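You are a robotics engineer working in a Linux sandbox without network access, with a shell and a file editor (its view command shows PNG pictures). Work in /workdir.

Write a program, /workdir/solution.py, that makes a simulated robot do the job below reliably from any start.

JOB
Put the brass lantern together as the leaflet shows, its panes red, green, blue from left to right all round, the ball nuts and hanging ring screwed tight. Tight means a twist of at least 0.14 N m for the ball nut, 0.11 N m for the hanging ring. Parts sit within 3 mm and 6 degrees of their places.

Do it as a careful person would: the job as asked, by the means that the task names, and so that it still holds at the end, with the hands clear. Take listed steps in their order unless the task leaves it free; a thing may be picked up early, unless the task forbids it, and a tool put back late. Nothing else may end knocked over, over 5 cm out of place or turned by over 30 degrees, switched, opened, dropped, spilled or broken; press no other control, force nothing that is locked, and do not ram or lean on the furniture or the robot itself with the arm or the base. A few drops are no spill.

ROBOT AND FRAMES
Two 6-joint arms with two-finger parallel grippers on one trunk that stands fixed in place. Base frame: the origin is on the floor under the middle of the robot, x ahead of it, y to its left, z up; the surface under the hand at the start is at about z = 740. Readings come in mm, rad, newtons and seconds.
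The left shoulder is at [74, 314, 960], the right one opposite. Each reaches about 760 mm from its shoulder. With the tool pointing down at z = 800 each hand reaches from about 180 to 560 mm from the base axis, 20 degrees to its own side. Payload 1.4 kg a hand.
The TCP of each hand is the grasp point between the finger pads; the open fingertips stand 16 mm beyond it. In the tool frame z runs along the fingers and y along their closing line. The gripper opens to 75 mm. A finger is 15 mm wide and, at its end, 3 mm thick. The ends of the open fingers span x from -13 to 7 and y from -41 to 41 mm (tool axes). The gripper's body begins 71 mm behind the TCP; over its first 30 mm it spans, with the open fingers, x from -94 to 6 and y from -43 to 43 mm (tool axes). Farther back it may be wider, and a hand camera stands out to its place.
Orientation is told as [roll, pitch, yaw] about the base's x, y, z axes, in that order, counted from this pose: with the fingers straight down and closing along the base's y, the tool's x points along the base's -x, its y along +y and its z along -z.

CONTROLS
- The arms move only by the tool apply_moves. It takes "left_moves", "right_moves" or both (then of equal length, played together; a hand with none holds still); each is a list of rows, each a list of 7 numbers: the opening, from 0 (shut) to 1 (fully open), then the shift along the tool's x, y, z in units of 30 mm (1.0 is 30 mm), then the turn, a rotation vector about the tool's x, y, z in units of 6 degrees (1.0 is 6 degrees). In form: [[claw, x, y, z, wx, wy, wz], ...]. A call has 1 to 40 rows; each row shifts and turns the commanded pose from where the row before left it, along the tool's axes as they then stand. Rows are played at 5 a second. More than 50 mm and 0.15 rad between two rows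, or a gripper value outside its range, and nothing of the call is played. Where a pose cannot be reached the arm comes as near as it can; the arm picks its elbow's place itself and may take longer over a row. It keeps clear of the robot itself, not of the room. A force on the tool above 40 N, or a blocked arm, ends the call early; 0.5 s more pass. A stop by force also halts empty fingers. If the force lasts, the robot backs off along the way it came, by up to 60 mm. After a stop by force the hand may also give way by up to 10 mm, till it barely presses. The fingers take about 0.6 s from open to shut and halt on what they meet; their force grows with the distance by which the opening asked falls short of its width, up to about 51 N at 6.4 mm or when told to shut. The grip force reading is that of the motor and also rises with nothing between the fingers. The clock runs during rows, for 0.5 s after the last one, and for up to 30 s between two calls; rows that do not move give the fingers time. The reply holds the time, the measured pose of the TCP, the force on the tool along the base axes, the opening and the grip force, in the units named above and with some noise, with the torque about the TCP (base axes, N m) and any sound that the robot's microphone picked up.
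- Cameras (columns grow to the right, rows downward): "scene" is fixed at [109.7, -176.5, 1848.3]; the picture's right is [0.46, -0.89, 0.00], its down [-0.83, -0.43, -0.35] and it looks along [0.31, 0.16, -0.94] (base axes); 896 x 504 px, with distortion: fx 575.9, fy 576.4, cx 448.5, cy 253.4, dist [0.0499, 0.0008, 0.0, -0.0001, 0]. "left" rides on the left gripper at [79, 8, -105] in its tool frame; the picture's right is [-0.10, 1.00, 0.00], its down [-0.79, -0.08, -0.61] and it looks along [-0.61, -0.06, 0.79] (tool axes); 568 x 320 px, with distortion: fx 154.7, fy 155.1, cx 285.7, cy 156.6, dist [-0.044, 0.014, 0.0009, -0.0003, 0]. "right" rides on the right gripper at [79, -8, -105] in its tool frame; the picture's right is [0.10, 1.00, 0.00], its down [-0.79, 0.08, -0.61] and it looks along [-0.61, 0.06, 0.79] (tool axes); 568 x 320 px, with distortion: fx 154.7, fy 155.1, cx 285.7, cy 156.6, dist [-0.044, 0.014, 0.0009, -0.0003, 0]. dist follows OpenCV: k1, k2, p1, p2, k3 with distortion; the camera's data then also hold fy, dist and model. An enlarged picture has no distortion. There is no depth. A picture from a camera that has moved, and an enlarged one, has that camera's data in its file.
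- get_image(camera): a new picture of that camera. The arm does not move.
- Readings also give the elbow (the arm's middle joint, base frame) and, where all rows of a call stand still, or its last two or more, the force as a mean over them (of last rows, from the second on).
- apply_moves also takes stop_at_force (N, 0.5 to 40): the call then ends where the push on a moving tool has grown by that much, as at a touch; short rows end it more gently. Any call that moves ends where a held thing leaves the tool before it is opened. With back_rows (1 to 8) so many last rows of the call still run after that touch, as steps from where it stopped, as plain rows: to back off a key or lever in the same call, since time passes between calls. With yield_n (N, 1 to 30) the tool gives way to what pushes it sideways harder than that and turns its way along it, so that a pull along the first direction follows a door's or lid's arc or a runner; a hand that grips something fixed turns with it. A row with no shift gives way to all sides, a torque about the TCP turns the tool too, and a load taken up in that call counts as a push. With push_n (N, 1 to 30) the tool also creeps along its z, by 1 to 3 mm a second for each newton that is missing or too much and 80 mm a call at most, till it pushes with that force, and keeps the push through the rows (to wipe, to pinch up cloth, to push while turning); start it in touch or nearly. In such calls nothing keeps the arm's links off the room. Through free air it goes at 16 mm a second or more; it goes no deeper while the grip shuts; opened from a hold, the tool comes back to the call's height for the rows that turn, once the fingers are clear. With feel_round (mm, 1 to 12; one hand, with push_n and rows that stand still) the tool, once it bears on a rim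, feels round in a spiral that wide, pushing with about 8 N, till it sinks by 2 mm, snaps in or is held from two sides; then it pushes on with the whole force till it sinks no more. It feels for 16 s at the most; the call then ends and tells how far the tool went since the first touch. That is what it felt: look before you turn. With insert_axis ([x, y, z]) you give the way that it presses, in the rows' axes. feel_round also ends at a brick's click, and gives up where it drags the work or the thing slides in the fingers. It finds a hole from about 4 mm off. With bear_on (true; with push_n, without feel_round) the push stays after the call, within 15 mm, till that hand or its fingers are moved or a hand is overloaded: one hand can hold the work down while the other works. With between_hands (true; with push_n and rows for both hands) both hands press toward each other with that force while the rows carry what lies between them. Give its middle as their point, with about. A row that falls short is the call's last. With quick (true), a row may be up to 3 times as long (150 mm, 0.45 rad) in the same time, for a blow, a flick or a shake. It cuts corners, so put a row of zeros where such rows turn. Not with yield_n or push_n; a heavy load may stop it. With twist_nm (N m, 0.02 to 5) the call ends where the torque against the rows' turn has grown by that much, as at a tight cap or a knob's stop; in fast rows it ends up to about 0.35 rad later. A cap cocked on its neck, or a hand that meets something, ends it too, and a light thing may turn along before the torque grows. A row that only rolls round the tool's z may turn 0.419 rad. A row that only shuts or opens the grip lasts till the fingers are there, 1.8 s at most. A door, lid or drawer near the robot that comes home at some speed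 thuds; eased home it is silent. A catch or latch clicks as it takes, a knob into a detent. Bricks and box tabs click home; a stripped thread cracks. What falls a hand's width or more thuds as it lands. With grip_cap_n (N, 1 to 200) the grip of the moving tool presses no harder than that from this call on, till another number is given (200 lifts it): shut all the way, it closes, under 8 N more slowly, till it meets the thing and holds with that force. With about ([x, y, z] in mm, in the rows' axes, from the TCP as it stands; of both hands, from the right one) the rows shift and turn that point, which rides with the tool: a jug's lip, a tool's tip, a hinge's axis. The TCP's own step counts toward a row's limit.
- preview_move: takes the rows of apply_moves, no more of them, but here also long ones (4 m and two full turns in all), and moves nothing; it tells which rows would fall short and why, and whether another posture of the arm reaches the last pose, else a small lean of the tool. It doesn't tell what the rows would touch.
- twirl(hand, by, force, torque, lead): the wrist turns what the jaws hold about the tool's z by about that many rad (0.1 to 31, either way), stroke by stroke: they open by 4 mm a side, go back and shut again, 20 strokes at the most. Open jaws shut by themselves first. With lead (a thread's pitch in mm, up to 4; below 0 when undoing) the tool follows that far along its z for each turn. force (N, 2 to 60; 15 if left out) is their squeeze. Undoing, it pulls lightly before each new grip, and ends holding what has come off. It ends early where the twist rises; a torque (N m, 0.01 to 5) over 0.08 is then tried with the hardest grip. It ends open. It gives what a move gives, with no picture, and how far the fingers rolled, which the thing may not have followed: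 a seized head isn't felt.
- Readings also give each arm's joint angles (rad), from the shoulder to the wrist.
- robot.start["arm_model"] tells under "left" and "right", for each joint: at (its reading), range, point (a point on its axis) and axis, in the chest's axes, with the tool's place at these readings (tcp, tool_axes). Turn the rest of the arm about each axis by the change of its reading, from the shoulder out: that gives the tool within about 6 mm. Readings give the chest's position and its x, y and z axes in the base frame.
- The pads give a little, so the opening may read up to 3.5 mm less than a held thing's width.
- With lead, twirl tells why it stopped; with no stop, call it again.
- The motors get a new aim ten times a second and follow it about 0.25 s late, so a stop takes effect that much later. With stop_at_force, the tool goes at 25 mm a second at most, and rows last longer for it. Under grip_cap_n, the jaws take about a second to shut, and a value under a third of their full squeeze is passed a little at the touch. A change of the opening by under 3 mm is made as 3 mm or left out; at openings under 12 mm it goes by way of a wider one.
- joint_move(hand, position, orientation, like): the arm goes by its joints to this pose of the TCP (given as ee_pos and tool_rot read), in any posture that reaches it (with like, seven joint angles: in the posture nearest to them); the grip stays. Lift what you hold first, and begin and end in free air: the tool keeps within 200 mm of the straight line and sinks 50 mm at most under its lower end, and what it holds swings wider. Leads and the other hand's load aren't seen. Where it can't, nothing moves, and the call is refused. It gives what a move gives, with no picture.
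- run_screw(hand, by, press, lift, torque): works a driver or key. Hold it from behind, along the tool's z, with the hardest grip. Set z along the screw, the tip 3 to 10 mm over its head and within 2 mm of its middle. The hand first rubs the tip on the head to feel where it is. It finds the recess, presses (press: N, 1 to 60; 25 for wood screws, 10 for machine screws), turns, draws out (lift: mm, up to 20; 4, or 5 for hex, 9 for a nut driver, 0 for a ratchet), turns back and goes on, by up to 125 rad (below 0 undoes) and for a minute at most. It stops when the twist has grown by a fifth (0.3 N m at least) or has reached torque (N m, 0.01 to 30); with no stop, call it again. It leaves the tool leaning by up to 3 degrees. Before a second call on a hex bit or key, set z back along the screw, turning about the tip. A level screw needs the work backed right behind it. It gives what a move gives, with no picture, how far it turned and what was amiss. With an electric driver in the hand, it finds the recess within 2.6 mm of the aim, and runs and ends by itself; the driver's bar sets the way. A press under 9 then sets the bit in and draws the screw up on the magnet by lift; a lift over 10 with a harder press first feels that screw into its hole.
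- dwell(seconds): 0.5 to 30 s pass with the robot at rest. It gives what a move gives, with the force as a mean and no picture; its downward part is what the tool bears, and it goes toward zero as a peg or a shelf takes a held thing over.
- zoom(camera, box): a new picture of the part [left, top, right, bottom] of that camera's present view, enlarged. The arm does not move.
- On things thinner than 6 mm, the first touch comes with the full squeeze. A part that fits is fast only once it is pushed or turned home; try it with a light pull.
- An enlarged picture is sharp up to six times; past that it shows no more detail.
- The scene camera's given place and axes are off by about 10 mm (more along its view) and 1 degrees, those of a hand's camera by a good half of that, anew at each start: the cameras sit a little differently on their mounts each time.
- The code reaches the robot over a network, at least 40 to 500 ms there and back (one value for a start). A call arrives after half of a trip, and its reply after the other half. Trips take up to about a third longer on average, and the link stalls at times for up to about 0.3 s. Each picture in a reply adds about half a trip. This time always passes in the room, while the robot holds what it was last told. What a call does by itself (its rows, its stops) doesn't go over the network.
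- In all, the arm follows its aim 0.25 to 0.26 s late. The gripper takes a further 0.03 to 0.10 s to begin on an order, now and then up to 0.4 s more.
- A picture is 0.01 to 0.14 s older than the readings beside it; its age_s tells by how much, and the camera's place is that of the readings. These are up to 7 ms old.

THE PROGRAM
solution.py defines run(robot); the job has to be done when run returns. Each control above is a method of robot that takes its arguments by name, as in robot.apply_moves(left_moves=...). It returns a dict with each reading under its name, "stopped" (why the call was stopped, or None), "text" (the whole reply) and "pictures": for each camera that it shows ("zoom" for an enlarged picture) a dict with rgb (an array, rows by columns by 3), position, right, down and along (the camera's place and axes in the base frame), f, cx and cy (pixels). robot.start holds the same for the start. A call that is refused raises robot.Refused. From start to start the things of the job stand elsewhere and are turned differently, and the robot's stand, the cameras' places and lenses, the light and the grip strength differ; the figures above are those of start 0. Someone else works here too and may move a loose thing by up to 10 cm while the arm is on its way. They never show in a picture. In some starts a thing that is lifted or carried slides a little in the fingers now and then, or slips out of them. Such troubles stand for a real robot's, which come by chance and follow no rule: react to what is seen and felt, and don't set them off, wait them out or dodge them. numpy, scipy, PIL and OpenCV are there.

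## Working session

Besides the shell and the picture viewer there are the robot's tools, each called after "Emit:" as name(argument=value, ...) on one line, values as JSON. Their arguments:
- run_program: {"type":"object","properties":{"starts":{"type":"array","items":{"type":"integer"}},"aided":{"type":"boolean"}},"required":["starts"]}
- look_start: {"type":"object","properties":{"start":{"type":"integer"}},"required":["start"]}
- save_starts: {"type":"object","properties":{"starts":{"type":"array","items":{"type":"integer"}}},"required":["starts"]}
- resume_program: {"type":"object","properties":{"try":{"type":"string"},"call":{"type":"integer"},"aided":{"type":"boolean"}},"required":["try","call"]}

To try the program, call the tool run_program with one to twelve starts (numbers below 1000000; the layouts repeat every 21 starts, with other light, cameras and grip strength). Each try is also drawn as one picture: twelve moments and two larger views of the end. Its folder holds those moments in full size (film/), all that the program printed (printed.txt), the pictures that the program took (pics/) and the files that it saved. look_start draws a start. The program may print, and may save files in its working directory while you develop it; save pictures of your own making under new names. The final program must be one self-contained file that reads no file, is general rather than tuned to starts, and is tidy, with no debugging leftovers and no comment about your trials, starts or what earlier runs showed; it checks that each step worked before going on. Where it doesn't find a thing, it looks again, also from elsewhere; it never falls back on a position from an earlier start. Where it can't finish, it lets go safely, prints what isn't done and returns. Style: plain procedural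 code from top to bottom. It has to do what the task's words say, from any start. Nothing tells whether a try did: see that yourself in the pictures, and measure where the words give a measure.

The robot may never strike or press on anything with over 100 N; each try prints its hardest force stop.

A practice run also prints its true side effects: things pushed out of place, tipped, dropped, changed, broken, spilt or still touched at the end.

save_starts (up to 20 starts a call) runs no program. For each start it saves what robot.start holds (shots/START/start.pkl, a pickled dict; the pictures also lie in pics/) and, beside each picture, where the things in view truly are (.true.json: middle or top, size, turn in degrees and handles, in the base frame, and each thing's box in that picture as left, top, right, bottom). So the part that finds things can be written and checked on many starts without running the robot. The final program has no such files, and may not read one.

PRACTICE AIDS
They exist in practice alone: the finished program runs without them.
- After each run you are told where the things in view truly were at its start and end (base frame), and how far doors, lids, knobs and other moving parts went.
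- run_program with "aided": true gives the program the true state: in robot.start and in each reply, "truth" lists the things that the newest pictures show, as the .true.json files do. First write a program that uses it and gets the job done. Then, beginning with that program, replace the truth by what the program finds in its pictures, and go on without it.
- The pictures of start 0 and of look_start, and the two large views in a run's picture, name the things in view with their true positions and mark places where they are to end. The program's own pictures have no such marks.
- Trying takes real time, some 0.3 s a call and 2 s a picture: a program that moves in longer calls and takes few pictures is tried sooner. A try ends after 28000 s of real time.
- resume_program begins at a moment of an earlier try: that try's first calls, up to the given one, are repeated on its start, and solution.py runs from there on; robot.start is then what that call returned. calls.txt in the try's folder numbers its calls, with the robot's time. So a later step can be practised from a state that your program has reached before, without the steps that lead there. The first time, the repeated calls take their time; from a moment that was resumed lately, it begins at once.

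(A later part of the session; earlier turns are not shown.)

Emit:
run_program(starts=[2,24,22,29,35,36,28,31])

```text
start 2: the program ran to its end; ended at 2072 s after 1205 calls; force stops 1, the hardest at 40 N; side effects: none; picture: runs/016_start2/film.png
truly, at the start (base frame, mm): lantern frame middle [530.0, -70.0, 818.0], turned -90.0 degrees; lantern pane middle [455.0, 260.0, 803.0], turned -90.0 degrees; lantern pane middle [455.0, 175.0, 803.0], turned -90.0 degrees; lantern pane middle [535.0, 260.0, 803.0], turned -90.0 degrees; lantern pane middle [455.0, 90.0, 803.0], turned -90.0 degrees; lantern pane middle [535.0, 175.0, 803.0], turned -90.0 degrees; lantern pane middle [535.0, 90.0, 803.0], turned -90.0 degrees; candle cup middle [454.0, -217.0, 760.0], turned -89.0 degrees; lantern candle middle [540.0, -215.0, 780.0], turned -89.0 degrees; crown plate middle [502.0, -484.0, 760.0], turned -89.0 degrees; lantern dome middle [499.0, -323.0, 795.0], turned -59.0 degrees; ball nut middle [468.0, 341.0, 759.0], turned -87.0 degrees; ball nut middle [423.0, 367.0, 759.0], turned -90.0 degrees; ball nut middle [602.0, 335.0, 751.0], turned 26.0 degrees; hanging ring middle [569.0, 378.0, 755.0], turned 145.0 degrees; lantern parts board middle [500.0, -376.0, 748.0], turned -89.0 degrees
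truly, at the end (base frame, mm): lantern frame middle [306.0, 117.0, 818.0], turned -125.0 degrees; lantern pane middle [455.0, 260.0, 803.0], turned -90.0 degrees; lantern pane middle [455.0, 175.0, 803.0], turned -90.0 degrees; lantern pane middle [535.0, 260.0, 803.0], turned -90.0 degrees; lantern pane middle [455.0, 90.0, 803.0], turned -90.0 degrees; lantern pane middle [535.0, 175.0, 803.0], turned -90.0 degrees; lantern pane middle [535.0, 90.0, 803.0], turned -90.0 degrees; candle cup middle [342.0, -203.0, 752.0], turned -74.0 degrees; lantern candle middle [540.0, -215.0, 780.0], turned -89.0 degrees; crown plate middle [306.0, 117.0, 884.0], turned -6.0 degrees; lantern dome middle [306.0, 117.0, 928.0], turned -68.0 degrees; ball nut middle [468.0, 341.0, 759.0], turned -87.0 degrees; ball nut middle [423.0, 367.0, 759.0], turned -90.0 degrees; ball nut middle [602.0, 335.0, 751.0], turned 26.0 degrees; hanging ring middle [306.0, 117.0, 993.0], turned -157.0 degrees; lantern parts board middle [500.0, -376.0, 748.0], turned -89.0 degrees
truly, parts that move: water pump slides from 0 (shut) to 24 (open) mm: -0 at the start, -0 to -0 on the way, -0 at the end
.4 0.9 0.4 fit 0.9 0.3 -0.8 -0.3 -0.2 0.0 p29
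[1048 1752s r1822 c139] steer grip change -0.2 -0.2 -0.9 -0.4 0.2 0.2 
     1038 -3.2 0.9 38.2 -0.1 0.3 -0.2 | 57/64/56/50 
     1041 -0.9 -0.8 41.8 -0.6 0.2 -0.4 | 58/64/56/51 
     1044 1.2 0.6 13.0 -0.3 -0.3 0.6 | 57/63/56/55 
     1047 0.5 -0.2 12.5 0.2 0.2 0.1 | 61/63/55/54 
[1049 1755s r1824 c139] lower True 12.5(0.5 -0.2 F-1) 2.0(-0.2 0.3 F0)
[1053 1759s r1827 c139] SEATED dome
     1052 0.7 0.0 0.6 0.0 -0.0 0.1 | 60/64/57/58 
[1053 1759s r1828 c140] checkpoint 4ring
[1058 1773s r1837 c140] located ring 565.4 386.1 754.9 t105 off 4 61/62 
[1066 1787s r1846 c141] grasp l ring gap 20.8 60 nudge -1.9 1.7 -0.4 fit -1.0 -1.0 1.2 -0.0 0.7 0.6 p15
[1072 1800s r1858 c141] put down True [339.1 467.2 759.5] tilt 100.0 yaw -127.9
[1077 1810s r1865 c142] located ring 317.0 477.2 747.5 t104 off 8 64/58 
[1085 1827s r1876 c142] GRASP FAILED l ring gap 54.0 58 nudge -1.3 -1.5 0.2 fit 0.1 -2.9 -0.1 -0.0 -0.9 -0.0 p37
[1090 1835s r1883 c143] located ring 337.3 460.6 746.5 t103 off 26 61/59 
[1096 1850s r1893 c144] grasp l ring gap 21.0 56 nudge 0.5 -1.6 1.2 fit 0.6 -2.4 -0.5 0.1 -0.9 -0.1 p0
[1104 1870s r1911 c144] put down True [292.  505.5 754. ] tilt 100.0 yaw -0.2
[1109 1877s r1917 c145] located ring 292.5 477.4 746.3 t104 off 4 59/52 
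[1117 1890s r1926 c145] grasp l ring gap 34.8 55 nudge -0.8 0.3 2.5 fit -0.1 -0.5 -1.6 0.7 0.3 -0.0 p48
[1126 1912s r1944 c146] put down True [292.  475.9 742.7] tilt 9.0 yaw 180.0
[1131 1924s r1953 c147] located ring 294.9 480.6 763.0 t2 off 6 62/55 
[1137 1935s r1961 c147] grasp l ring gap 21.0 59 nudge -0.8 -0.9 -0.7 fit -0.5 0.0 1.4 -0.5 0.2 -0.1 p2
[1150 1955s r1984 c149] steer grip change -0.5 0.7 2.9 0.3 3.4 -1.1 
     1143 0.6 0.3 18.3 1.4 3.9 -0.7 | 54/55/55/54 
     1146 2.2 -0.1 14.8 -0.9 -0.9 0.7 | 54/53/57/50 
     1149 0.1 -0.8 13.2 -0.0 0.2 -0.5 | 51/55/56/52 
[1151 1958s r1987 c149] lower True 13.2(0.1 -0.8 F-2) 3.8(0.1 -0.4 F8)
   ! apply_moves stopped in row 6 (left hand): the torque grew by the amount asked; the commanded pose is now the measured one []
[1199 2059s r2137 c149] tighten 0.29 4.5/-6 3.0/0 2.5/0 2.0/1 1.5/0 0.6/0 0.1/0 -0.4/1 -1.0/-18! 4 3 28
[1199 2059s r2137 c149] screw True 
     1156 -0.6 -0.7 4.5 -0.6 1.1 56.0 | 57/55/60/56 
     1176 -0.0 -0.2 2.1 -0.6 -0.1 63.5 | 57/55/62/56 
     1192 -0.2 -0.6 0.5 -4.2 1.0 64.4 | 56/55/50/48 
[1203 2062s r2143 c150] SEATED ring
     1202 -0.5 -0.3 0.0 -0.9 1.8 0.3 | 50/54/56/55 WIDE
The lantern is put together.

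start 24: the program ran to its end; ended at 923 s after 503 calls; force stops 2, the hardest at 49 N; side effects: none; picture: runs/016_start24/film.png
truly, at the start (base frame, mm): lantern frame middle [530.0, -20.0, 818.0], turned -90.0 degrees; lantern pane middle [455.0, 310.0, 803.0], turned -90.0 degrees; lantern pane middle [455.0, 225.0, 803.0], turned -90.0 degrees; lantern pane middle [535.0, 310.0, 803.0], turned -90.0 degrees; lantern pane middle [455.0, 140.0, 803.0], turned -90.0 degrees; lantern pane middle [535.0, 225.0, 803.0], turned -90.0 degrees; lantern pane middle [535.0, 140.0, 803.0], turned -90.0 degrees; candle cup middle [405.0, -144.0, 758.0], turned 36.0 degrees; lantern candle middle [538.0, -170.0, 780.0], turned -90.0 degrees; crown plate middle [495.0, -438.0, 760.0], turned -90.0 degrees; lantern dome middle [434.0, -246.0, 795.0], turned -6.0 degrees; ball nut middle [424.0, 388.0, 759.0], turned -68.0 degrees; ball nut middle [484.0, 431.0, 759.0], turned -136.0 degrees; ball nut middle [541.0, 380.0, 759.0], turned 137.0 degrees; hanging ring middle [554.0, 462.0, 753.0], turned -146.0 degrees; pane rack board middle [495.0, 280.0, 754.0], turned -90.0 degrees
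truly, at the end (base frame, mm): lantern frame middle [329.0, 0.0, 818.0], turned -100.0 degrees; lantern pane middle [422.0, 388.0, 803.0], turned -98.0 degrees; lantern pane middle [442.0, 254.0, 750.0], turned 172.0 degrees; lantern pane middle [494.0, 370.0, 803.0], turned -98.0 degrees; lantern pane middle [403.0, 254.0, 803.0], turned -98.0 degrees; lantern pane middle [486.0, 295.0, 803.0], turned -97.0 degrees; lantern pane middle [474.0, 205.0, 803.0], turned -98.0 degrees; candle cup middle [329.0, 0.0, 780.0], turned -155.0 degrees; lantern candle middle [538.0, -170.0, 780.0], turned -90.0 degrees; crown plate middle [329.0, 0.0, 884.0], turned 19.0 degrees; lantern dome middle [329.0, 0.0, 928.0], turned -43.0 degrees; ball nut middle [329.0, 541.0, 751.0], turned 151.0 degrees; ball nut middle [523.0, 570.0, 751.0], turned 45.0 degrees; ball nut middle [420.0, 576.0, 751.0], turned 129.0 degrees; hanging ring middle [329.0, 0.0, 993.0], turned 68.0 degrees; pane rack board middle [452.0, 342.0, 754.0], turned -98.0 degrees
truly, parts that move: water pump slides from 0 (shut) to 24 (open) mm: -0 at the start, -0 to -0 on the way, -0 at the end
r grip change -0.1 0.3 -0.4 0.5 -0.1 0.8 
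     333 -0.2 -0.3 42.3 0.5 0.2 0.5 | 59/64/54/50 
     336 -2.0 0.2 12.6 -0.4 0.1 0.2 | 56/62/53/51 
     339 -0.8 1.4 12.7 0.0 -0.1 0.2 | 54/63/53/50 
     342 -0.1 0.3 12.6 0.0 -0.0 0.1 | 58/63/53/50 
[344 642s r690 c69] lower True 12.6(-0.1 0.3 F-1) 1.6(0.6 0.5 F3)
[348 644s r694 c69] SEATED dome
     347 0.7 0.2 1.2 0.2 -0.0 -0.2 | 55/63/55/58 
[348 644s r694 c69] checkpoint 4ring
[369 683s r727 c73] located ring 514.3 523.4 753.7 t112 off 67 58/56 SEARCHED
[378 698s r739 c74] grasp l ring gap 19.9 54 nudge 0.0 0.0 0.0 fit -3.0 -7.4 -1.0 0.7 1.3 1.0 p9
[385 715s r759 c74] put down True [287.4 505.5 756.5] tilt 100.0 yaw -4.4
[390 722s r765 c75] located ring 289.7 482.9 743.9 t103 off 9 55/53 
   ! apply_moves stopped in row 5 (left hand): the force on the tool passed its limit at 40 N (the readings are from after the stop); the commanded pose is now the measured one []
[397 736s r777 c75] failed: glide left from grasp
[398 738s r779 c75] grasp l ring gap 34.9 56 nudge -3.0 -0.6 0.7 fit -0.6 -0.7 -0.0 0.0 1.3 0.2 p36
[407 760s r800 c76] put down True [287.4 475.9 742.7] tilt 9.0 yaw 180.0
[412 768s r807 c76] located ring 291.5 479.3 763.5 t2 off 6 56/50 
[418 779s r816 c76] grasp l ring gap 21.0 55 nudge -1.7 -0.8 -1.2 fit -0.5 -0.3 0.9 -0.8 -0.2 0.9 p2
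[437 799s r846 c77] steer grip change 0.3 0.4 1.0 -0.0 -2.4 2.5 
     424 -1.3 -0.5 18.6 0.6 -1.2 2.6 | 48/51/54/48 
     427 -0.4 0.9 12.0 0.4 -0.7 0.4 | 48/50/56/47 
     430 1.0 0.8 12.1 -0.3 -0.9 0.7 | 47/51/55/45 
     433 -0.2 -1.7 14.4 -0.1 -0.1 -0.4 | 49/51/55/49 
     436 0.1 -1.1 12.4 -0.3 -0.2 -0.4 | 49/50/55/48 
[438 802s r850 c77] lower True 12.4(0.1 -1.1 F1) 4.3(-0.5 -0.6 F8)
   ! apply_moves stopped in row 9 (left hand): the torque grew by the amount asked; the commanded pose is now the measured one []
[497 911s r1018 c79] tighten 0.38 4.5/2 2.4/1 1.9/0 1.4/1 0.9/2 0.3/0 -0.2/2 -0.8/1 -1.2/-27! 1 9 7 13 12 14 15 13 38
[497 911s r1018 c79] screw True 
     443 -0.5 0.4 3.9 6.4 0.9 34.0 | 42/52/57/52 
     462 0.2 1.0 1.8 4.8 -0.1 18.3 | 41/51/55/45 WIDE
     475 0.6 1.0 0.7 4.5 -1.0 32.5 | 43/53/45/44 WIDE
     482 0.6 1.1 0.3 4.6 -1.3 31.7 | 42/52/44/45 
   ! apply_moves None ["left hand out of reach, approached as far as the arm can: row 1 (row 1: the arm can't take that pose from this posture; short by 0.0 mm and 0.052 rad)"]
[501 914s r1023 c79] SEATED ring
     500 -1.2 -0.0 -2.8 -0.6 6.3 -144.2 | 52/49/55/53 WIDE
The lantern is put together.

start 22: the program ran to its end; ended at 901 s after 433 calls; force stops 2, the hardest at 45 N; side effects: none; picture: runs/016_start22/film.png
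truly, at the start (base frame, mm): lantern frame middle [530.0, 30.0, 818.0], turned -90.0 degrees; lantern pane middle [455.0, 360.0, 803.0], turned -90.0 degrees; lantern pane middle [455.0, 275.0, 803.0], turned -90.0 degrees; lantern pane middle [535.0, 360.0, 803.0], turned -90.0 degrees; lantern pane middle [455.0, 190.0, 803.0], turned -90.0 degrees; lantern pane middle [535.0, 275.0, 803.0], turned -90.0 degrees; lantern pane middle [535.0, 190.0, 803.0], turned -90.0 degrees; candle cup middle [452.0, -120.0, 760.0], turned -90.0 degrees; lantern candle middle [538.0, -120.0, 780.0], turned -90.0 degrees; crown plate middle [495.0, -388.0, 760.0], turned -90.0 degrees; lantern dome middle [403.0, -223.0, 794.0], turned -132.0 degrees; ball nut middle [450.0, 430.0, 762.0], turned -90.0 degrees; ball nut middle [470.0, 472.0, 759.0], turned -121.0 degrees; ball nut middle [575.0, 407.0, 759.0], turned -56.0 degrees; hanging ring middle [582.0, 463.0, 751.0], turned -16.0 degrees; lantern parts board middle [495.0, -280.0, 748.0], turned -90.0 degrees
truly, at the end (base frame, mm): lantern frame middle [295.0, 110.0, 818.0], turned -127.0 degrees; lantern pane middle [496.0, 513.0, 750.0], turned 141.0 degrees; lantern pane middle [438.0, 418.0, 798.0], turned -112.0 degrees; lantern pane middle [530.0, 438.0, 803.0], turned -92.0 degrees; lantern pane middle [438.0, 329.0, 799.0], turned -101.0 degrees; lantern pane middle [527.0, 353.0, 803.0], turned -92.0 degrees; lantern pane middle [525.0, 268.0, 803.0], turned -92.0 degrees; candle cup middle [473.0, -405.0, 760.0], turned 45.0 degrees; lantern candle middle [528.0, -131.0, 780.0], turned -88.0 degrees; crown plate middle [488.0, -403.0, 760.0], turned -91.0 degrees; lantern dome middle [394.0, -237.0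, 794.0], turned -134.0 degrees; ball nut middle [444.0, 515.0, 762.0], turned -91.0 degrees; ball nut middle [484.0, 567.0, 758.0], turned 36.0 degrees; ball nut middle [608.0, 401.0, 751.0], turned 150.0 degrees; hanging ring middle [583.0, 463.0, 749.0], turned -12.0 degrees; pane rack board middle [489.0, 410.0, 754.0], turned -92.0 degrees
 -9.8 roll 0.5 sc 57/55 | then 29.5
[204 480s r497 c57] located cup 440.6 -133.7 761.6 t1 off 2 62/57 
[210 495s r510 c57] grasp r cup gap 32.2 59 nudge -0.5 1.0 -0.8 fit -1.2 -0.4 1.4 -0.6 -0.0 -0.0 p15
[218 508s r523 c58] CUP 6 1 37 z-lag 0.9 gap 32.2 | gap 32.2 rim 0.4 0.1 13.9 pitch -15.4 roll -0.5 sc 56/52 | then 32.2
[222 514s r528 c58] located cup 437.7 -131.5 761.7 t1 off 2 63/56 
[229 529s r540 c58] grasp r cup gap 31.0 58 nudge -0.3 1.0 -0.4 fit -0.4 -0.3 0.6 -0.3 -0.2 -0.0 p16
[237 542s r554 c58] CUP 9 -1 37 z-lag 0.5 gap 31.0 | gap 31.0 rim 0.4 -0.1 9.8 pitch -12.8 roll 0.9 sc 55/53 | then 31.0
[237 542s r554 c58] checkpoint 1cup
[312 669s r696 c64] cup trouble not found: cup
[312 669s r696 c64] checkpoint 2crown
[317 683s r709 c65] located crown 488.2 -402.3 760.4 t0 off 14 65/63 
   ! apply_moves stopped in row 3 (right hand): the force on the tool passed its limit at 45 N (the readings are from after the stop); the commanded pose is now the measured one []
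[325 703s r729 c65] failed: glide right from grasp
[328 708s r734 c65] GRASP FAILED r crown gap 47.0 59 nudge -1.5 -0.2 -0.0 fit 0.5 -0.2 -0.8 0.5 0.3 -0.2 p2
[333 715s r739 c65] located crown 486.9 -402.7 760.2 t0 off 1 66/61 
[342 734s r757 c65] GRASP FAILED r crown gap 46.8 62 nudge 1.4 1.0 -0.6 fit -0.3 0.6 1.0 0.1 0.1 0.2 p1
[347 741s r763 c66] located crown 487.3 -401.5 760.2 t0 off 1 68/65 
[357 761s r780 c66] GRASP FAILED r crown gap 46.8 65 nudge -0.4 -1.2 0.9 fit 0.3 -0.2 -0.9 0.3 0.2 -0.1 p1
[362 768s r785 c66] located crown 487.8 -401.2 760.1 t0 off 2 70/68 
[371 787s r800 c66] GRASP FAILED r crown gap 47.0 64 nudge 0.4 0.8 -0.6 fit -0.2 0.1 0.4 0.4 0.2 0.1 p1
[376 793s r806 c67] located crown 486.5 -401.9 759.8 t0 off 2 69/69 
[385 812s r823 c67] GRASP FAILED r crown gap 47.0 64 nudge -0.0 0.4 -0.3 fit 0.1 0.1 0.2 0.2 0.4 0.1 p1
[390 819s r829 c67] located crown 484.6 -401.8 760.3 t0 off 2 69/68 
[399 838s r847 c67] GRASP FAILED r crown gap 46.2 64 nudge -0.4 -0.8 0.6 fit 0.1 -0.1 -0.9 0.3 0.3 -0.1 p1
[404 845s r854 c68] located crown 482.7 -403.6 760.2 t0 off 2 67/65 
[415 867s r872 c68] GRASP FAILED r crown gap 46.0 65 nudge 0.0 -0.4 0.3 fit -0.3 0.2 -0.1 0.1 0.4 0.0 p1
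[420 874s r878 c68] located crown 481.2 -404.7 760.1 t1 off 1 68/69 
[431 896s r894 c68] GRASP FAILED r crown gap 47.0 65 nudge 0.4 1.2 -0.9 fit -0.3 0.2 1.1 0.2 0.0 0.2 p0
Stopped: the crown could not be set in. Not built in: crown, dome, cup, candle, pane, pane, pane, pane, pane, pane, ring, nut, nut, nut.

start 29: the program ran to its end; ended at 793 s after 469 calls; force stops 1, the hardest at 41 N; side effects: none; picture: runs/016_start29/film.png
truly, at the start (base frame, mm): lantern frame middle [530.0, 30.0, 818.0], turned -90.0 degrees; lantern pane middle [455.0, 360.0, 803.0], turned -90.0 degrees; lantern pane middle [455.0, 275.0, 803.0], turned -90.0 degrees; lantern pane middle [535.0, 360.0, 803.0], turned -90.0 degrees; lantern pane middle [455.0, 190.0, 803.0], turned -90.0 degrees; lantern pane middle [535.0, 275.0, 803.0], turned -90.0 degrees; lantern pane middle [535.0, 190.0, 803.0], turned -90.0 degrees; candle cup middle [464.0, -126.0, 760.0], turned -89.0 degrees; lantern candle middle [550.0, -125.0, 780.0], turned -89.0 degrees; crown plate middle [511.0, -394.0, 760.0], turned -89.0 degrees; lantern dome middle [509.0, -233.0, 795.0], turned -59.0 degrees; ball nut middle [450.0, 430.0, 762.0], turned -90.0 degrees; ball nut middle [443.0, 475.0, 759.0], turned -69.0 degrees; ball nut middle [565.0, 425.0, 759.0], turned -104.0 degrees; hanging ring middle [529.0, 515.0, 752.0], turned 178.0 degrees; lantern parts board middle [510.0, -286.0, 748.0], turned -89.0 degrees
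truly, at the end (base frame, mm): lantern frame middle [309.0, 118.0, 818.0], turned -77.0 degrees; lantern pane middle [470.0, 340.0, 803.0], turned -87.0 degrees; lantern pane middle [485.0, 184.0, 794.0], turned -169.0 degrees; lantern pane middle [550.0, 344.0, 803.0], turned -87.0 degrees; lantern pane middle [478.0, 170.0, 803.0], turned -87.0 degrees; lantern pane middle [554.0, 259.0, 803.0], turned -87.0 degrees; lantern pane middle [559.0, 174.0, 803.0], turned -87.0 degrees; candle cup middle [309.0, 117.0, 780.0], turned 30.0 degrees; lantern candle middle [550.0, -125.0, 780.0], turned -89.0 degrees; crown plate middle [309.0, 118.0, 884.0], turned 43.0 degrees; lantern dome middle [309.0, 118.0, 928.0], turned -20.0 degrees; ball nut middle [462.0, 410.0, 762.0], turned -87.0 degrees; ball nut middle [452.0, 454.0, 759.0], turned -66.0 degrees; ball nut middle [576.0, 409.0, 759.0], turned -108.0 degrees; hanging ring middle [309.0, 118.0, 993.0], turned 24.0 degrees; pane rack board middle [512.0, 312.0, 754.0], turned -87.0 degrees
.2 | 60/65/65/66 
[298 512s r540 c62] checkpoint 3dome
[303 524s r549 c63] located dome 498.5 -234.1 795.9 t0 off 2 56/58 
[310 533s r555 c63] grasp r dome gap 21.0 57 nudge -0.5 2.0 -2.0 fit -0.9 0.5 1.3 0.3 0.2 0.0 p28
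[326 550s r577 c65] steer grip change -1.0 0.4 -2.3 0.1 1.2 0.1 
     316 -2.9 0.1 34.4 0.2 2.0 0.0 | 59/65/58/50 
     319 0.7 -2.4 43.2 0.5 -0.3 -0.2 | 61/65/61/50 
     322 -0.9 -0.1 12.7 -0.0 0.0 0.3 | 61/64/57/56 
     325 0.6 -0.7 14.2 -0.7 -0.3 -0.0 | 60/64/57/56 
[327 552s r579 c65] lower True 14.2(0.6 -0.7 F-5) 1.7(1.8 -0.2 F4)
[331 555s r583 c65] SEATED dome
     330 0.9 0.4 1.0 0.2 -0.1 0.1 | 59/65/60/61 
[331 555s r583 c65] checkpoint 4ring
[336 567s r592 c66] located ring 520.7 514.9 752.3 t116 off 6 62/63 
[347 586s r612 c66] GRASP FAILED l ring gap 53.5 49 nudge -1.0 -1.7 1.0 fit 0.6 -2.8 0.1 -1.1 -0.4 -0.1 p17
[352 594s r620 c67] located ring 520.8 516.4 753.1 t116 off 5 62/60 
   ! apply_moves stopped in row 1 (left hand): the held thing left the tool; the commanded pose is now the measured one []
[361 610s r636 c68] grasp l ring gap 17.4 59 nudge -1.3 -0.8 0.4 fit -0.5 -2.6 -1.9 0.2 0.9 0.5 p30
[368 626s r651 c68] put down True [310.1 425.5 753.9] tilt 100.0 yaw -2.1
[373 632s r657 c69] located ring 324.4 414.6 744.5 t103 off 21 65/63 
[381 643s r665 c69] grasp l ring gap 34.7 57 nudge -4.2 0.8 2.1 fit 0.1 0.8 -0.6 1.5 1.0 0.1 p48
[388 658s r678 c70] put down True [310.1 404.1 742.7] tilt 9.0 yaw 0.0
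[393 664s r684 c70] located ring 309.1 400.5 762.3 t2 off 6 63/56 
[402 676s r693 c71] grasp l ring gap 21.0 60 nudge -0.9 -1.4 -0.7 fit -0.2 0.1 0.1 -0.4 -0.2 0.0 p2
[415 693s r713 c72] steer grip change -2.3 0.4 3.7 0.6 2.8 -0.6 
     408 -1.7 0.3 17.3 0.4 2.0 0.2 | 57/52/56/51 
     411 -0.9 -1.1 13.6 0.2 1.5 1.4 | 57/51/57/55 
     414 0.8 -0.3 11.8 0.2 -0.5 -1.9 | 56/52/58/51 
[416 694s r716 c72] lower True 11.8(0.8 -0.3 F1) 3.5(0.7 0.1 F6)
   ! apply_moves stopped in row 6 (left hand): the torque grew by the amount asked; the commanded pose is now the measured one []
[463 782s r853 c73] tighten 0.25 4.5/4 2.3/0 1.8/-1 1.3/2 0.8/-1 0.5/0 -0.0/3 -0.9/3 -0.9/-22! 7 13 25
[463 782s r853 c73] screw True 
     421 -0.4 -0.1 3.8 -0.5 2.0 53.5 | 54/51/55/57 
     440 0.3 -0.4 2.0 -3.0 -0.7 64.7 | 54/53/50/46 
     450 0.1 0.1 0.6 0.2 1.1 68.7 | 55/52/51/55 
     456 -0.2 -0.0 0.6 -0.5 0.4 71.0 | 53/51/56/52 WIDE
[467 784s r856 c73] SEATED ring
     466 1.4 -0.8 -2.0 0.0 -1.6 -0.5 | 55/52/53/51 WIDE
The lantern is put together.

start 35: the program ran to its end; ended at 711 s after 380 calls; force stops 0; side effects: none; picture: runs/016_start35/film.png
truly, at the start (base frame, mm): lantern frame middle [530.0, -70.0, 818.0], turned -90.0 degrees; lantern pane middle [455.0, 260.0, 803.0], turned -90.0 degrees; lantern pane middle [455.0, 175.0, 803.0], turned -90.0 degrees; lantern pane middle [535.0, 260.0, 803.0], turned -90.0 degrees; lantern pane middle [455.0, 90.0, 803.0], turned -90.0 degrees; lantern pane middle [535.0, 175.0, 803.0], turned -90.0 degrees; lantern pane middle [535.0, 90.0, 803.0], turned -90.0 degrees; candle cup middle [554.0, -337.0, 760.0], turned -36.0 degrees; lantern candle middle [532.0, -216.0, 780.0], turned -91.0 degrees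; crown plate middle [483.0, -483.0, 760.0], turned -91.0 degrees; lantern dome middle [460.0, -314.0, 795.0], turned 82.0 degrees; ball nut middle [397.0, 336.0, 750.0], turned 179.0 degrees; ball nut middle [450.0, 385.0, 762.0], turned -90.0 degrees; ball nut middle [606.0, 363.0, 751.0], turned 11.0 degrees; hanging ring middle [567.0, 425.0, 749.0], turned -69.0 degrees; lantern parts board middle [485.0, -375.0, 748.0], turned -91.0 degrees
truly, at the end (base frame, mm): lantern frame middle [299.0, 119.0, 818.0], turned -130.0 degrees; lantern pane middle [455.0, 260.0, 803.0], turned -90.0 degrees; lantern pane middle [455.0, 175.0, 803.0], turned -90.0 degrees; lantern pane middle [535.0, 260.0, 803.0], turned -90.0 degrees; lantern pane middle [455.0, 90.0, 803.0], turned -90.0 degrees; lantern pane middle [535.0, 175.0, 803.0], turned -90.0 degrees; lantern pane middle [535.0, 90.0, 803.0], turned -90.0 degrees; candle cup middle [300.0, 119.0, 780.0], turned 14.0 degrees; lantern candle middle [532.0, -216.0, 780.0], turned -91.0 degrees; crown plate middle [299.0, 119.0, 884.0], turned 109.0 degrees; lantern dome middle [299.0, 119.0, 928.0], turned 167.0 degrees; ball nut middle [397.0, 336.0, 750.0], turned 179.0 degrees; ball nut middle [450.0, 385.0, 762.0], turned -90.0 degrees; ball nut middle [606.0, 363.0, 751.0], turned 11.0 degrees; hanging ring middle [299.0, 119.0, 993.0], turned -149.0 degrees; lantern parts board middle [485.0, -375.0, 748.0], turned -91.0 degrees
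truly, parts that move: water pump slides from 0 (shut) to 24 (open) mm: -0 at the start, -0 to -0 on the way, -0 at the end
ff 1 70/71 
[222 438s r458 c50] grasp r crown gap 28.1 68 nudge 0.1 -1.7 0.6 fit 0.2 -0.2 -0.1 0.1 0.2 -0.3 p1
[239 462s r485 c51] steer grip change 0.6 -0.4 -2.2 0.1 -1.2 0.0 
     229 0.2 -0.5 30.2 0.2 -1.7 -0.1 | 70/60/73/68 
     232 1.7 -0.0 20.8 0.0 0.1 -0.1 | 68/60/69/68 
     235 -0.5 -0.7 23.9 0.0 0.5 -0.1 | 68/61/70/68 
     238 -0.6 -0.7 21.1 0.0 0.0 -0.1 | 68/60/69/68 
[241 466s r489 c51] lower True 21.1(-0.6 -0.7 F-2) 10.0(0.0 -0.3 F-1) 0.2(0.3 -0.9 F4)
[245 469s r492 c52] SEATED crown
     244 -0.0 -0.2 0.5 -0.2 -0.1 -0.1 | 69/61/69/65 
[245 469s r492 c52] checkpoint 3dome
[250 482s r501 c53] located dome 445.1 -318.8 796.1 t1 off 3 63/62 
[258 494s r509 c53] grasp r dome gap 20.7 59 nudge 0.6 1.0 -1.4 fit 0.1 -0.3 0.1 0.0 -0.0 0.1 p30
[274 515s r535 c54] steer grip change -0.8 1.0 -2.1 0.9 0.8 -0.2 
     264 -1.8 1.3 40.5 0.8 1.1 -0.3 | 61/62/58/56 
     267 -0.5 1.0 11.2 0.2 0.1 0.3 | 67/61/58/59 
     270 1.2 -0.5 13.8 -0.1 -0.1 -0.0 | 66/61/58/57 
     273 0.8 -0.1 12.6 -0.0 -0.1 0.0 | 63/61/58/58 
[275 518s r537 c54] lower True 12.6(0.8 -0.1 F-1) 1.3(-0.3 0.7 F-1)
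[279 521s r541 c55] SEATED dome
     278 -0.2 0.6 1.2 -0.2 0.2 0.1 | 63/63/60/53 
[279 521s r541 c55] checkpoint 4ring
[284 534s r551 c56] located ring 562.4 424.7 746.6 t95 off 4 55/59 
[291 545s r559 c56] grasp l ring gap 19.9 50 nudge -0.3 3.4 3.1 fit 0.1 -0.3 -0.5 -0.6 1.3 0.1 p37
[297 560s r576 c57] put down True [310.2 452.  744.3] tilt 18.0 yaw -155.8
[302 569s r584 c57] located ring 310.5 451.6 762.6 t2 off 11 51/54 
[308 579s r591 c58] grasp l ring gap 21.1 57 nudge -0.4 -0.2 -0.3 fit 0.2 -0.2 -0.2 -0.0 -0.1 -0.7 p2
[318 596s r610 c59] steer grip change -2.9 -0.0 2.5 0.3 1.1 1.8 
     314 0.3 -0.1 18.9 0.0 0.4 1.4 | 52/52/53/60 
     317 0.3 0.4 11.6 0.1 0.4 0.3 | 53/53/51/59 
[319 598s r612 c59] lower True 11.6(0.3 0.4 F3) 3.0(0.3 -0.1 F9)
   ! apply_moves stopped in row 6 (left hand): the torque grew by the amount asked; the commanded pose is now the measured one []
[374 698s r766 c60] tighten 0.48 4.5/0 1.9/-5 1.4/0 0.9/-1 0.4/2 -0.2/1 -0.9/4 -1.2/2 -1.4/-25! -6 -6 15 48
[374 698s r766 c60] screw True 
     324 0.5 0.2 3.4 0.0 -1.4 52.1 | 55/56/50/57 
     343 0.5 0.3 1.3 0.4 -1.4 58.9 | 56/57/55/52 
     350 0.8 0.3 0.6 -0.4 -1.4 58.3 | 54/56/48/57 
     359 -0.0 -0.4 0.3 -2.2 0.7 60.5 | 56/56/48/53 
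     365 0.2 -0.3 0.1 -2.1 -0.1 61.5 | 53/56/49/52 
[378 701s r771 c60] SEATED ring
     377 -0.0 0.1 -1.0 0.2 2.1 1.7 | 45/55/47/61 WIDE
The lantern is put together.

start 36: the program ran to its end; ended at 835 s after 483 calls; force stops 1, the hardest at 43 N; side effects: none; picture: runs/016_start36/film.png
truly, at the start (base frame, mm): lantern frame middle [530.0, -70.0, 818.0], turned -90.0 degrees; lantern pane middle [455.0, 260.0, 803.0], turned -90.0 degrees; lantern pane middle [455.0, 175.0, 803.0], turned -90.0 degrees; lantern pane middle [535.0, 260.0, 803.0], turned -90.0 degrees; lantern pane middle [455.0, 90.0, 803.0], turned -90.0 degrees; lantern pane middle [535.0, 175.0, 803.0], turned -90.0 degrees; lantern pane middle [535.0, 90.0, 803.0], turned -90.0 degrees; candle cup middle [427.0, -192.0, 760.0], turned 68.0 degrees; lantern candle middle [538.0, -220.0, 780.0], turned -90.0 degrees; crown plate middle [495.0, -488.0, 760.0], turned -90.0 degrees; lantern dome middle [495.0, -327.0, 795.0], turned -60.0 degrees; ball nut middle [450.0, 330.0, 762.0], turned -90.0 degrees; ball nut middle [450.0, 385.0, 762.0], turned -90.0 degrees; ball nut middle [546.0, 320.0, 759.0], turned 155.0 degrees; hanging ring middle [534.0, 410.0, 752.0], turned -172.0 degrees; lantern parts board middle [495.0, -380.0, 748.0], turned -90.0 degrees
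truly, at the end (base frame, mm): lantern frame middle [296.0, 117.0, 818.0], turned -124.0 degrees; lantern pane middle [460.0, 263.0, 803.0], turned -89.0 degrees; lantern pane middle [462.0, 178.0, 803.0], turned -89.0 degrees; lantern pane middle [540.0, 265.0, 803.0], turned -89.0 degrees; lantern pane middle [464.0, 93.0, 803.0], turned -89.0 degrees; lantern pane middle [542.0, 180.0, 803.0], turned -89.0 degrees; lantern pane middle [544.0, 95.0, 803.0], turned -89.0 degrees; candle cup middle [296.0, 116.0, 780.0], turned 160.0 degrees; lantern candle middle [538.0, -220.0, 780.0], turned -90.0 degrees; crown plate middle [296.0, 117.0, 884.0], turned -5.0 degrees; lantern dome middle [296.0, 117.0, 928.0], turned -7.0 degrees; ball nut middle [453.0, 333.0, 762.0], turned -88.0 degrees; ball nut middle [452.0, 388.0, 762.0], turned -88.0 degrees; ball nut middle [549.0, 326.0, 759.0], turned 157.0 degrees; hanging ring middle [296.0, 117.0, 993.0], turned -158.0 degrees; lantern parts board middle [495.0, -380.0, 748.0], turned -90.0 degrees
truly, parts that move: water pump slides from 0 (shut) to 24 (open) mm: -0 at the start, -0 to -0 on the way, -0 at the end
578 c64] grasp r dome gap 20.9 57 nudge 0.0 -1.0 0.5 fit 0.3 0.4 -0.3 0.6 0.2 0.1 p28
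[310 537s r603 c66] steer grip change -1.7 0.2 -0.2 -0.3 0.4 -0.3 
     300 -4.5 2.4 40.9 -0.5 0.3 -0.3 | 55/63/58/54 
     303 -0.1 -1.9 41.4 -0.2 0.2 -0.3 | 56/65/56/50 
     306 0.7 -0.9 12.0 -0.2 0.4 0.0 | 58/64/55/57 
     309 0.2 -1.0 12.7 -0.1 -0.1 0.0 | 58/63/56/58 
[311 540s r605 c66] lower True 12.7(0.2 -1.0 F1) 1.4(-0.1 -1.2 F1)
[315 542s r608 c66] SEATED dome
     314 -0.0 -0.4 1.0 0.1 0.2 -0.1 | 54/63/55/58 
[315 542s r608 c66] checkpoint 4ring
[320 554s r618 c67] located ring 539.7 412.2 750.3 t116 off 4 63/60 
[329 568s r628 c68] grasp l ring gap 21.2 57 nudge -2.5 -0.5 0.3 fit -0.3 -0.8 -1.1 0.8 1.3 0.4 p30
[335 583s r646 c68] put down True [297.5 505.5 753.9] tilt 100.0 yaw -1.9
[340 589s r652 c69] located ring 300.0 477.7 745.0 t104 off 6 59/57 
[351 610s r667 c70] GRASP FAILED l ring gap 54.2 60 nudge -1.0 -1.4 0.5 fit -0.8 -0.2 0.1 0.4 1.1 -0.1 p33
[364 630s r686 c72] located ring 265.3 479.7 745.6 t103 off 33 59/59 SEARCHED
[372 642s r695 c72] grasp l ring gap 21.2 54 nudge -2.1 -1.2 -0.7 fit -0.3 0.9 -0.3 0.6 0.4 -0.4 p18
[379 658s r709 c72] put down True [319.6 467.2 754. ] tilt 100.0 yaw -119.9
[384 666s r717 c73] located ring 298.3 480.1 744.9 t103 off 5 56/59 
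[390 677s r726 c74] grasp l ring gap 34.5 51 nudge -0.6 -1.5 3.4 fit 0.3 -0.2 -0.2 -0.1 -0.1 0.4 p46
[397 693s r740 c74] put down True [297.5 475.9 742.7] tilt 9.0 yaw 180.0
[402 701s r748 c75] located ring 295.3 483.0 764.0 t1 off 6 63/58 
[411 713s r756 c75] grasp l ring gap 20.9 60 nudge 0.2 -1.1 0.3 fit 0.1 -0.2 -0.2 0.1 0.2 -1.8 p1
[424 730s r778 c77] steer grip change -0.6 0.0 1.3 -0.0 2.7 0.7 
     417 -0.1 -0.1 15.6 0.5 2.6 1.1 | 54/51/55/50 
     420 1.7 1.2 11.9 0.1 1.0 0.3 | 53/49/55/50 
     423 0.3 0.2 13.7 -0.0 -0.8 -0.6 | 54/50/54/51 
[425 732s r780 c77] lower True 13.7(0.3 0.2 F1) 4.2(0.1 0.3 F5)
   ! apply_moves stopped in row 7 (left hand): the torque grew by the amount asked; the commanded pose is now the measured one []
[477 824s r931 c77] tighten 0.38 4.5/6 2.6/6 2.1/4 1.6/0 1.1/0 0.5/0 -0.0/1 -0.2/1 -0.7/-16! 3 5 19 38
[477 824s r931 c77] screw True 
     430 -0.4 -0.5 4.1 -0.4 0.8 59.4 | 57/52/61/56 
     449 -0.5 -0.6 2.0 -0.5 1.1 63.7 | 56/53/61/54 
     460 -0.2 -0.4 1.3 -0.6 0.5 68.9 | 55/52/59/54 
     466 -0.4 -0.7 0.8 -3.0 0.5 69.1 | 57/53/51/45 
[481 826s r935 c78] SEATED ring
     480 -0.3 0.1 -1.5 0.6 3.1 -1.6 | 51/52/57/52 WIDE
The lantern is put together.

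start 28: the program ran to its end; ended at 658 s after 383 calls; force stops 0; side effects: none; picture: runs/016_start28/film.png
truly, at the start (base frame, mm): lantern frame middle [530.0, 80.0, 818.0], turned -90.0 degrees; lantern pane middle [455.0, 410.0, 803.0], turned -90.0 degrees; lantern pane middle [455.0, 325.0, 803.0], turned -90.0 degrees; lantern pane middle [535.0, 410.0, 803.0], turned -90.0 degrees; lantern pane middle [455.0, 240.0, 803.0], turned -90.0 degrees; lantern pane middle [535.0, 325.0, 803.0], turned -90.0 degrees; lantern pane middle [535.0, 240.0, 803.0], turned -90.0 degrees; candle cup middle [465.0, -67.0, 760.0], turned -89.0 degrees; lantern candle middle [551.0, -65.0, 780.0], turned -89.0 degrees; crown plate middle [513.0, -334.0, 760.0], turned -89.0 degrees; lantern dome middle [510.0, -173.0, 795.0], turned -59.0 degrees; ball nut middle [386.0, 481.0, 751.0], turned -173.0 degrees; ball nut middle [418.0, 533.0, 759.0], turned -105.0 degrees; ball nut middle [632.0, 439.0, 751.0], turned -164.0 degrees; hanging ring middle [525.0, 535.0, 774.0], turned -90.0 degrees; lantern parts board middle [511.0, -226.0, 748.0], turned -89.0 degrees
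truly, at the end (base frame, mm): lantern frame middle [284.0, 123.0, 818.0], turned -123.0 degrees; lantern pane middle [455.0, 410.0, 803.0], turned -90.0 degrees; lantern pane middle [455.0, 325.0, 803.0], turned -90.0 degrees; lantern pane middle [535.0, 410.0, 803.0], turned -90.0 degrees; lantern pane middle [455.0, 240.0, 803.0], turned -90.0 degrees; lantern pane middle [535.0, 325.0, 803.0], turned -90.0 degrees; lantern pane middle [535.0, 240.0, 803.0], turned -90.0 degrees; candle cup middle [283.0, 123.0, 780.0], turned 57.0 degrees; lantern candle middle [550.0, -67.0, 780.0], turned -89.0 degrees; crown plate middle [284.0, 122.0, 884.0], turned -4.0 degrees; lantern dome middle [284.0, 122.0, 928.0], turned -6.0 degrees; ball nut middle [386.0, 481.0, 751.0], turned -173.0 degrees; ball nut middle [418.0, 533.0, 759.0], turned -105.0 degrees; ball nut middle [632.0, 439.0, 751.0], turned -164.0 degrees; hanging ring middle [284.0, 122.0, 993.0], turned 44.0 degrees; pane rack board middle [495.0, 380.0, 754.0], turned -90.0 degrees
0.0 | 60/67/41/54 
[227 420s r465 c52] checkpoint 2crown
[232 430s r473 c52] located crown 512.2 -343.3 760.9 t0 off 2 67/64 
[241 443s r483 c52] grasp r crown gap 27.7 63 nudge -1.1 0.7 -0.6 fit 0.4 -0.4 -1.0 0.3 0.5 0.1 p1
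[257 461s r505 c54] steer grip change -0.1 -0.8 -0.7 0.1 -0.3 -0.0 
     247 -1.1 -1.0 34.0 -0.2 -0.3 0.0 | 64/66/66/71 
     250 -0.2 1.1 18.8 0.2 0.2 0.0 | 64/66/63/70 
     253 1.2 -1.2 22.7 -0.3 -0.0 0.0 | 64/66/66/70 
     256 -0.2 0.8 18.9 0.1 0.1 0.1 | 64/66/63/70 
[259 464s r508 c54] lower True 18.9(-0.2 0.8 F0) 10.1(-0.6 0.4 F-0) 0.0(0.1 0.1 F0)
[263 467s r512 c54] SEATED crown
     262 0.2 0.3 0.5 0.0 -0.0 0.0 | 61/65/64/69 
[263 467s r512 c54] checkpoint 3dome
[268 476s r520 c55] located dome 510.4 -182.0 795.0 t1 off 0 50/56 
[275 485s r526 c55] grasp r dome gap 21.0 55 nudge 0.5 0.5 0.9 fit -1.1 0.7 0.4 0.3 0.2 0.4 p29
[291 504s r549 c56] steer grip change 0.2 0.5 -0.7 -0.1 -0.1 0.5 
     281 -2.0 -0.1 40.3 -0.6 0.4 -0.3 | 54/66/56/58 
     284 -0.1 3.6 11.7 0.7 0.2 0.5 | 60/65/57/58 
     287 -0.0 1.7 12.0 0.3 0.2 0.5 | 60/65/58/56 
     290 0.8 -0.2 13.8 0.0 -0.2 0.0 | 59/65/58/57 
[292 506s r551 c56] lower True 13.8(0.8 -0.2 F-5) 1.5(-0.0 -0.3 F3)
[296 509s r555 c57] SEATED dome
     295 -0.4 -0.5 1.0 0.0 0.0 0.1 | 55/65/55/60 
[296 509s r555 c57] checkpoint 4ring
[301 523s r566 c58] located ring 537.4 530.4 771.9 t1 off 3 55/57 
[308 535s r576 c58] grasp l ring gap 21.0 60 nudge -2.3 -2.1 1.8 fit -0.5 0.5 -1.4 0.7 0.0 -0.7 p1
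[324 554s r602 c59] steer grip change 1.8 -0.5 4.7 0.5 -2.2 1.2 
     314 1.5 -1.9 20.4 0.6 -2.8 1.2 | 58/52/60/49 
     317 1.3 0.8 14.6 0.2 0.3 0.5 | 57/52/59/46 
     320 1.0 -0.5 13.6 -0.1 0.5 -0.4 | 57/51/59/50 
     323 -0.4 0.2 12.5 -0.2 0.2 -0.1 | 57/53/60/47 
[325 556s r604 c59] lower True 12.5(-0.4 0.2 F-2) 3.4(0.4 -0.1 F6)
   ! apply_moves stopped in row 4 (left hand): the torque grew by the amount asked; the commanded pose is now the measured one []
[377 647s r740 c61] tighten 0.24 4.5/0 2.4/0 1.9/-3 1.4/5 0.9/-3 -0.4/2 -1.4/1 -1.5/0 -1.5/-18! -3 10 24
[377 647s r740 c61] screw True 
     330 0.3 -0.1 3.9 0.8 -1.3 -136.6 | 60/54/60/52 
     349 -0.4 -0.5 1.1 -1.1 -1.1 -119.5 | 58/54/60/47 WIDE
     356 -0.2 -0.6 0.1 0.4 -0.9 -120.8 | 58/54/58/51 WIDE
     362 -0.4 -0.5 -0.0 -0.4 -1.0 -120.0 | 58/53/60/49 WIDE
     370 -1.0 -1.3 -1.1 -2.3 -1.7 -119.2 | 57/53/59/47 WIDE
[381 649s r744 c61] SEATED ring
     380 -0.5 0.0 -0.0 -3.8 0.0 -175.4 | 55/54/60/48 WIDE
The lantern is put together.

start 31: the program ran to its end; ended at 744 s after 453 calls; force stops 0; side effects: none; picture: runs/016_start31/film.png
truly, at the start (base frame, mm): lantern frame middle [519.0, -67.0, 818.0], turned -21.0 degrees; lantern pane middle [505.0, 260.0, 803.0], turned -90.0 degrees; lantern pane middle [505.0, 175.0, 803.0], turned -90.0 degrees; lantern pane middle [585.0, 260.0, 803.0], turned -90.0 degrees; lantern pane middle [505.0, 90.0, 803.0], turned -90.0 degrees; lantern pane middle [585.0, 175.0, 803.0], turned -90.0 degrees; lantern pane middle [585.0, 90.0, 803.0], turned -90.0 degrees; candle cup middle [492.0, -230.0, 760.0], turned -89.0 degrees; lantern candle middle [604.0, -334.0, 780.0], turned 122.0 degrees; crown plate middle [537.0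, -498.0, 760.0], turned -90.0 degrees; lantern dome middle [493.0, -316.0, 795.0], turned -175.0 degrees; ball nut middle [487.0, 342.0, 759.0], turned 17.0 degrees; ball nut middle [500.0, 385.0, 762.0], turned -90.0 degrees; ball nut middle [575.0, 330.0, 762.0], turned -90.0 degrees; hanging ring middle [554.0, 366.0, 756.0], turned 17.0 degrees; pane rack board middle [545.0, 230.0, 754.0], turned -90.0 degrees
truly, at the end (base frame, mm): lantern frame middle [305.0, 113.0, 818.0], turned -93.0 degrees; lantern pane middle [505.0, 260.0, 803.0], turned -90.0 degrees; lantern pane middle [505.0, 175.0, 803.0], turned -90.0 degrees; lantern pane middle [585.0, 260.0, 803.0], turned -90.0 degrees; lantern pane middle [505.0, 90.0, 803.0], turned -90.0 degrees; lantern pane middle [585.0, 175.0, 803.0], turned -90.0 degrees; lantern pane middle [585.0, 90.0, 803.0], turned -90.0 degrees; candle cup middle [305.0, 114.0, 780.0], turned 33.0 degrees; lantern candle middle [604.0, -334.0, 780.0], turned 122.0 degrees; crown plate middle [306.0, 113.0, 884.0], turned 27.0 degrees; lantern dome middle [305.0, 113.0, 928.0], turned -35.0 degrees; ball nut middle [487.0, 342.0, 759.0], turned 17.0 degrees; ball nut middle [500.0, 385.0, 762.0], turned -90.0 degrees; ball nut middle [575.0, 330.0, 762.0], turned -90.0 degrees; hanging ring middle [305.0, 113.0, 993.0], turned -155.0 degrees; lantern parts board middle [536.0, -390.0, 748.0], turned -90.0 degrees
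truly, parts that move: water pump slides from 0 (shut) to 24 (open) mm: -0 at the start, -0 to -0 on the way, -0 at the end
r grip change 0.2 -0.9 1.5 0.3 0.8 -0.2 
     288 -0.5 1.1 38.9 1.0 0.4 -0.5 | 55/68/52/58 
     291 2.0 0.7 11.9 -0.2 0.2 0.1 | 58/68/52/60 
     294 1.7 -1.7 16.5 -0.8 -0.1 0.2 | 56/67/52/60 
     297 1.5 -1.2 13.0 -0.1 -0.1 0.3 | 57/68/51/59 
     300 0.8 1.2 10.7 0.6 0.2 0.3 | 57/69/51/59 
[302 505s r544 c55] lower True 10.7(0.8 1.2 F0) 1.1(-0.7 1.1 F-5)
[306 507s r548 c55] SEATED dome
     305 0.2 0.1 1.2 0.0 -0.5 0.5 | 55/69/49/58 
[306 507s r548 c55] checkpoint 4ring
[311 518s r556 c56] located ring 546.3 370.1 753.9 t104 off 4 63/64 
[319 530s r564 c56] grasp l ring gap 34.8 57 nudge -2.8 1.4 1.7 fit -0.5 -1.6 -0.4 -0.1 1.1 0.3 p3
[326 542s r575 c56] put down True [334.3 445.5 754. ] tilt 100.0 yaw 0.0
[331 548s r581 c57] located ring 335.5 421.2 744.7 t104 off 5 57/61 
[339 559s r590 c58] grasp l ring gap 33.4 53 nudge -4.2 0.4 2.6 fit 0.2 0.6 0.4 0.5 0.5 -0.4 p49
   ! apply_moves stopped in row 4 (left hand): the held thing left the tool; the commanded pose is now the measured one []
[340 561s r591 c58] failed: glide left from lift
[342 564s r593 c58] failed: lift left from stand_up
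[347 572s r600 c59] located ring 335.5 438.0 746.3 t104 off 17 63/53 
[355 583s r609 c60] grasp l ring gap 21.0 51 nudge -1.2 0.7 1.1 fit 0.1 0.3 0.3 -0.2 -0.4 -0.8 p46
[361 600s r625 c60] put down True [334.3 412.  744.4] tilt 18.0 yaw 178.2
[366 609s r632 c61] located ring 336.4 412.0 761.8 t1 off 11 62/56 
[375 621s r640 c62] grasp l ring gap 21.0 58 nudge -0.7 -1.0 -0.6 fit -1.0 -0.1 2.1 0.2 0.2 -0.8 p1
[391 638s r663 c63] steer grip change -0.6 -0.2 1.4 -0.1 1.6 1.7 
     381 1.1 0.4 18.3 -0.2 1.5 1.7 | 56/48/57/51 
     384 2.4 0.9 10.5 0.2 -0.5 0.7 | 55/48/59/52 
     387 -0.7 -0.3 13.1 -1.5 1.5 -1.8 | 55/47/56/49 
     390 0.3 0.1 14.4 0.6 -0.4 0.7 | 57/48/56/50 
[392 640s r665 c63] lower True 14.4(0.3 0.1 F1) 3.9(-0.5 0.3 F10)
   ! apply_moves stopped in row 6 (left hand): the torque grew by the amount asked; the commanded pose is now the measured one []
[447 734s r808 c64] tighten 0.21 4.5/0 2.4/-1 1.9/2 1.4/3 0.9/7 -0.1/2 -0.6/3 -0.7/2 -1.2/-21! 0 2 21
[447 734s r808 c64] screw True 
     397 -0.2 -0.2 3.9 -0.6 0.8 57.0 | 53/50/57/50 
     416 0.2 0.0 1.4 -3.6 -1.1 67.7 | 57/48/51/43 WIDE
     424 0.2 0.1 0.9 -3.5 -0.8 68.3 | 57/48/52/45 
     431 -0.2 -0.2 0.8 -2.6 1.1 68.0 | 53/49/51/46 
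     437 -0.6 -0.6 0.3 -3.5 0.7 66.9 | 55/47/52/46 
[451 736s r812 c65] SEATED ring
     450 -0.5 -0.2 -0.3 -0.4 1.4 -2.2 | 58/51/57/46 WIDE
The lantern is put together.
```

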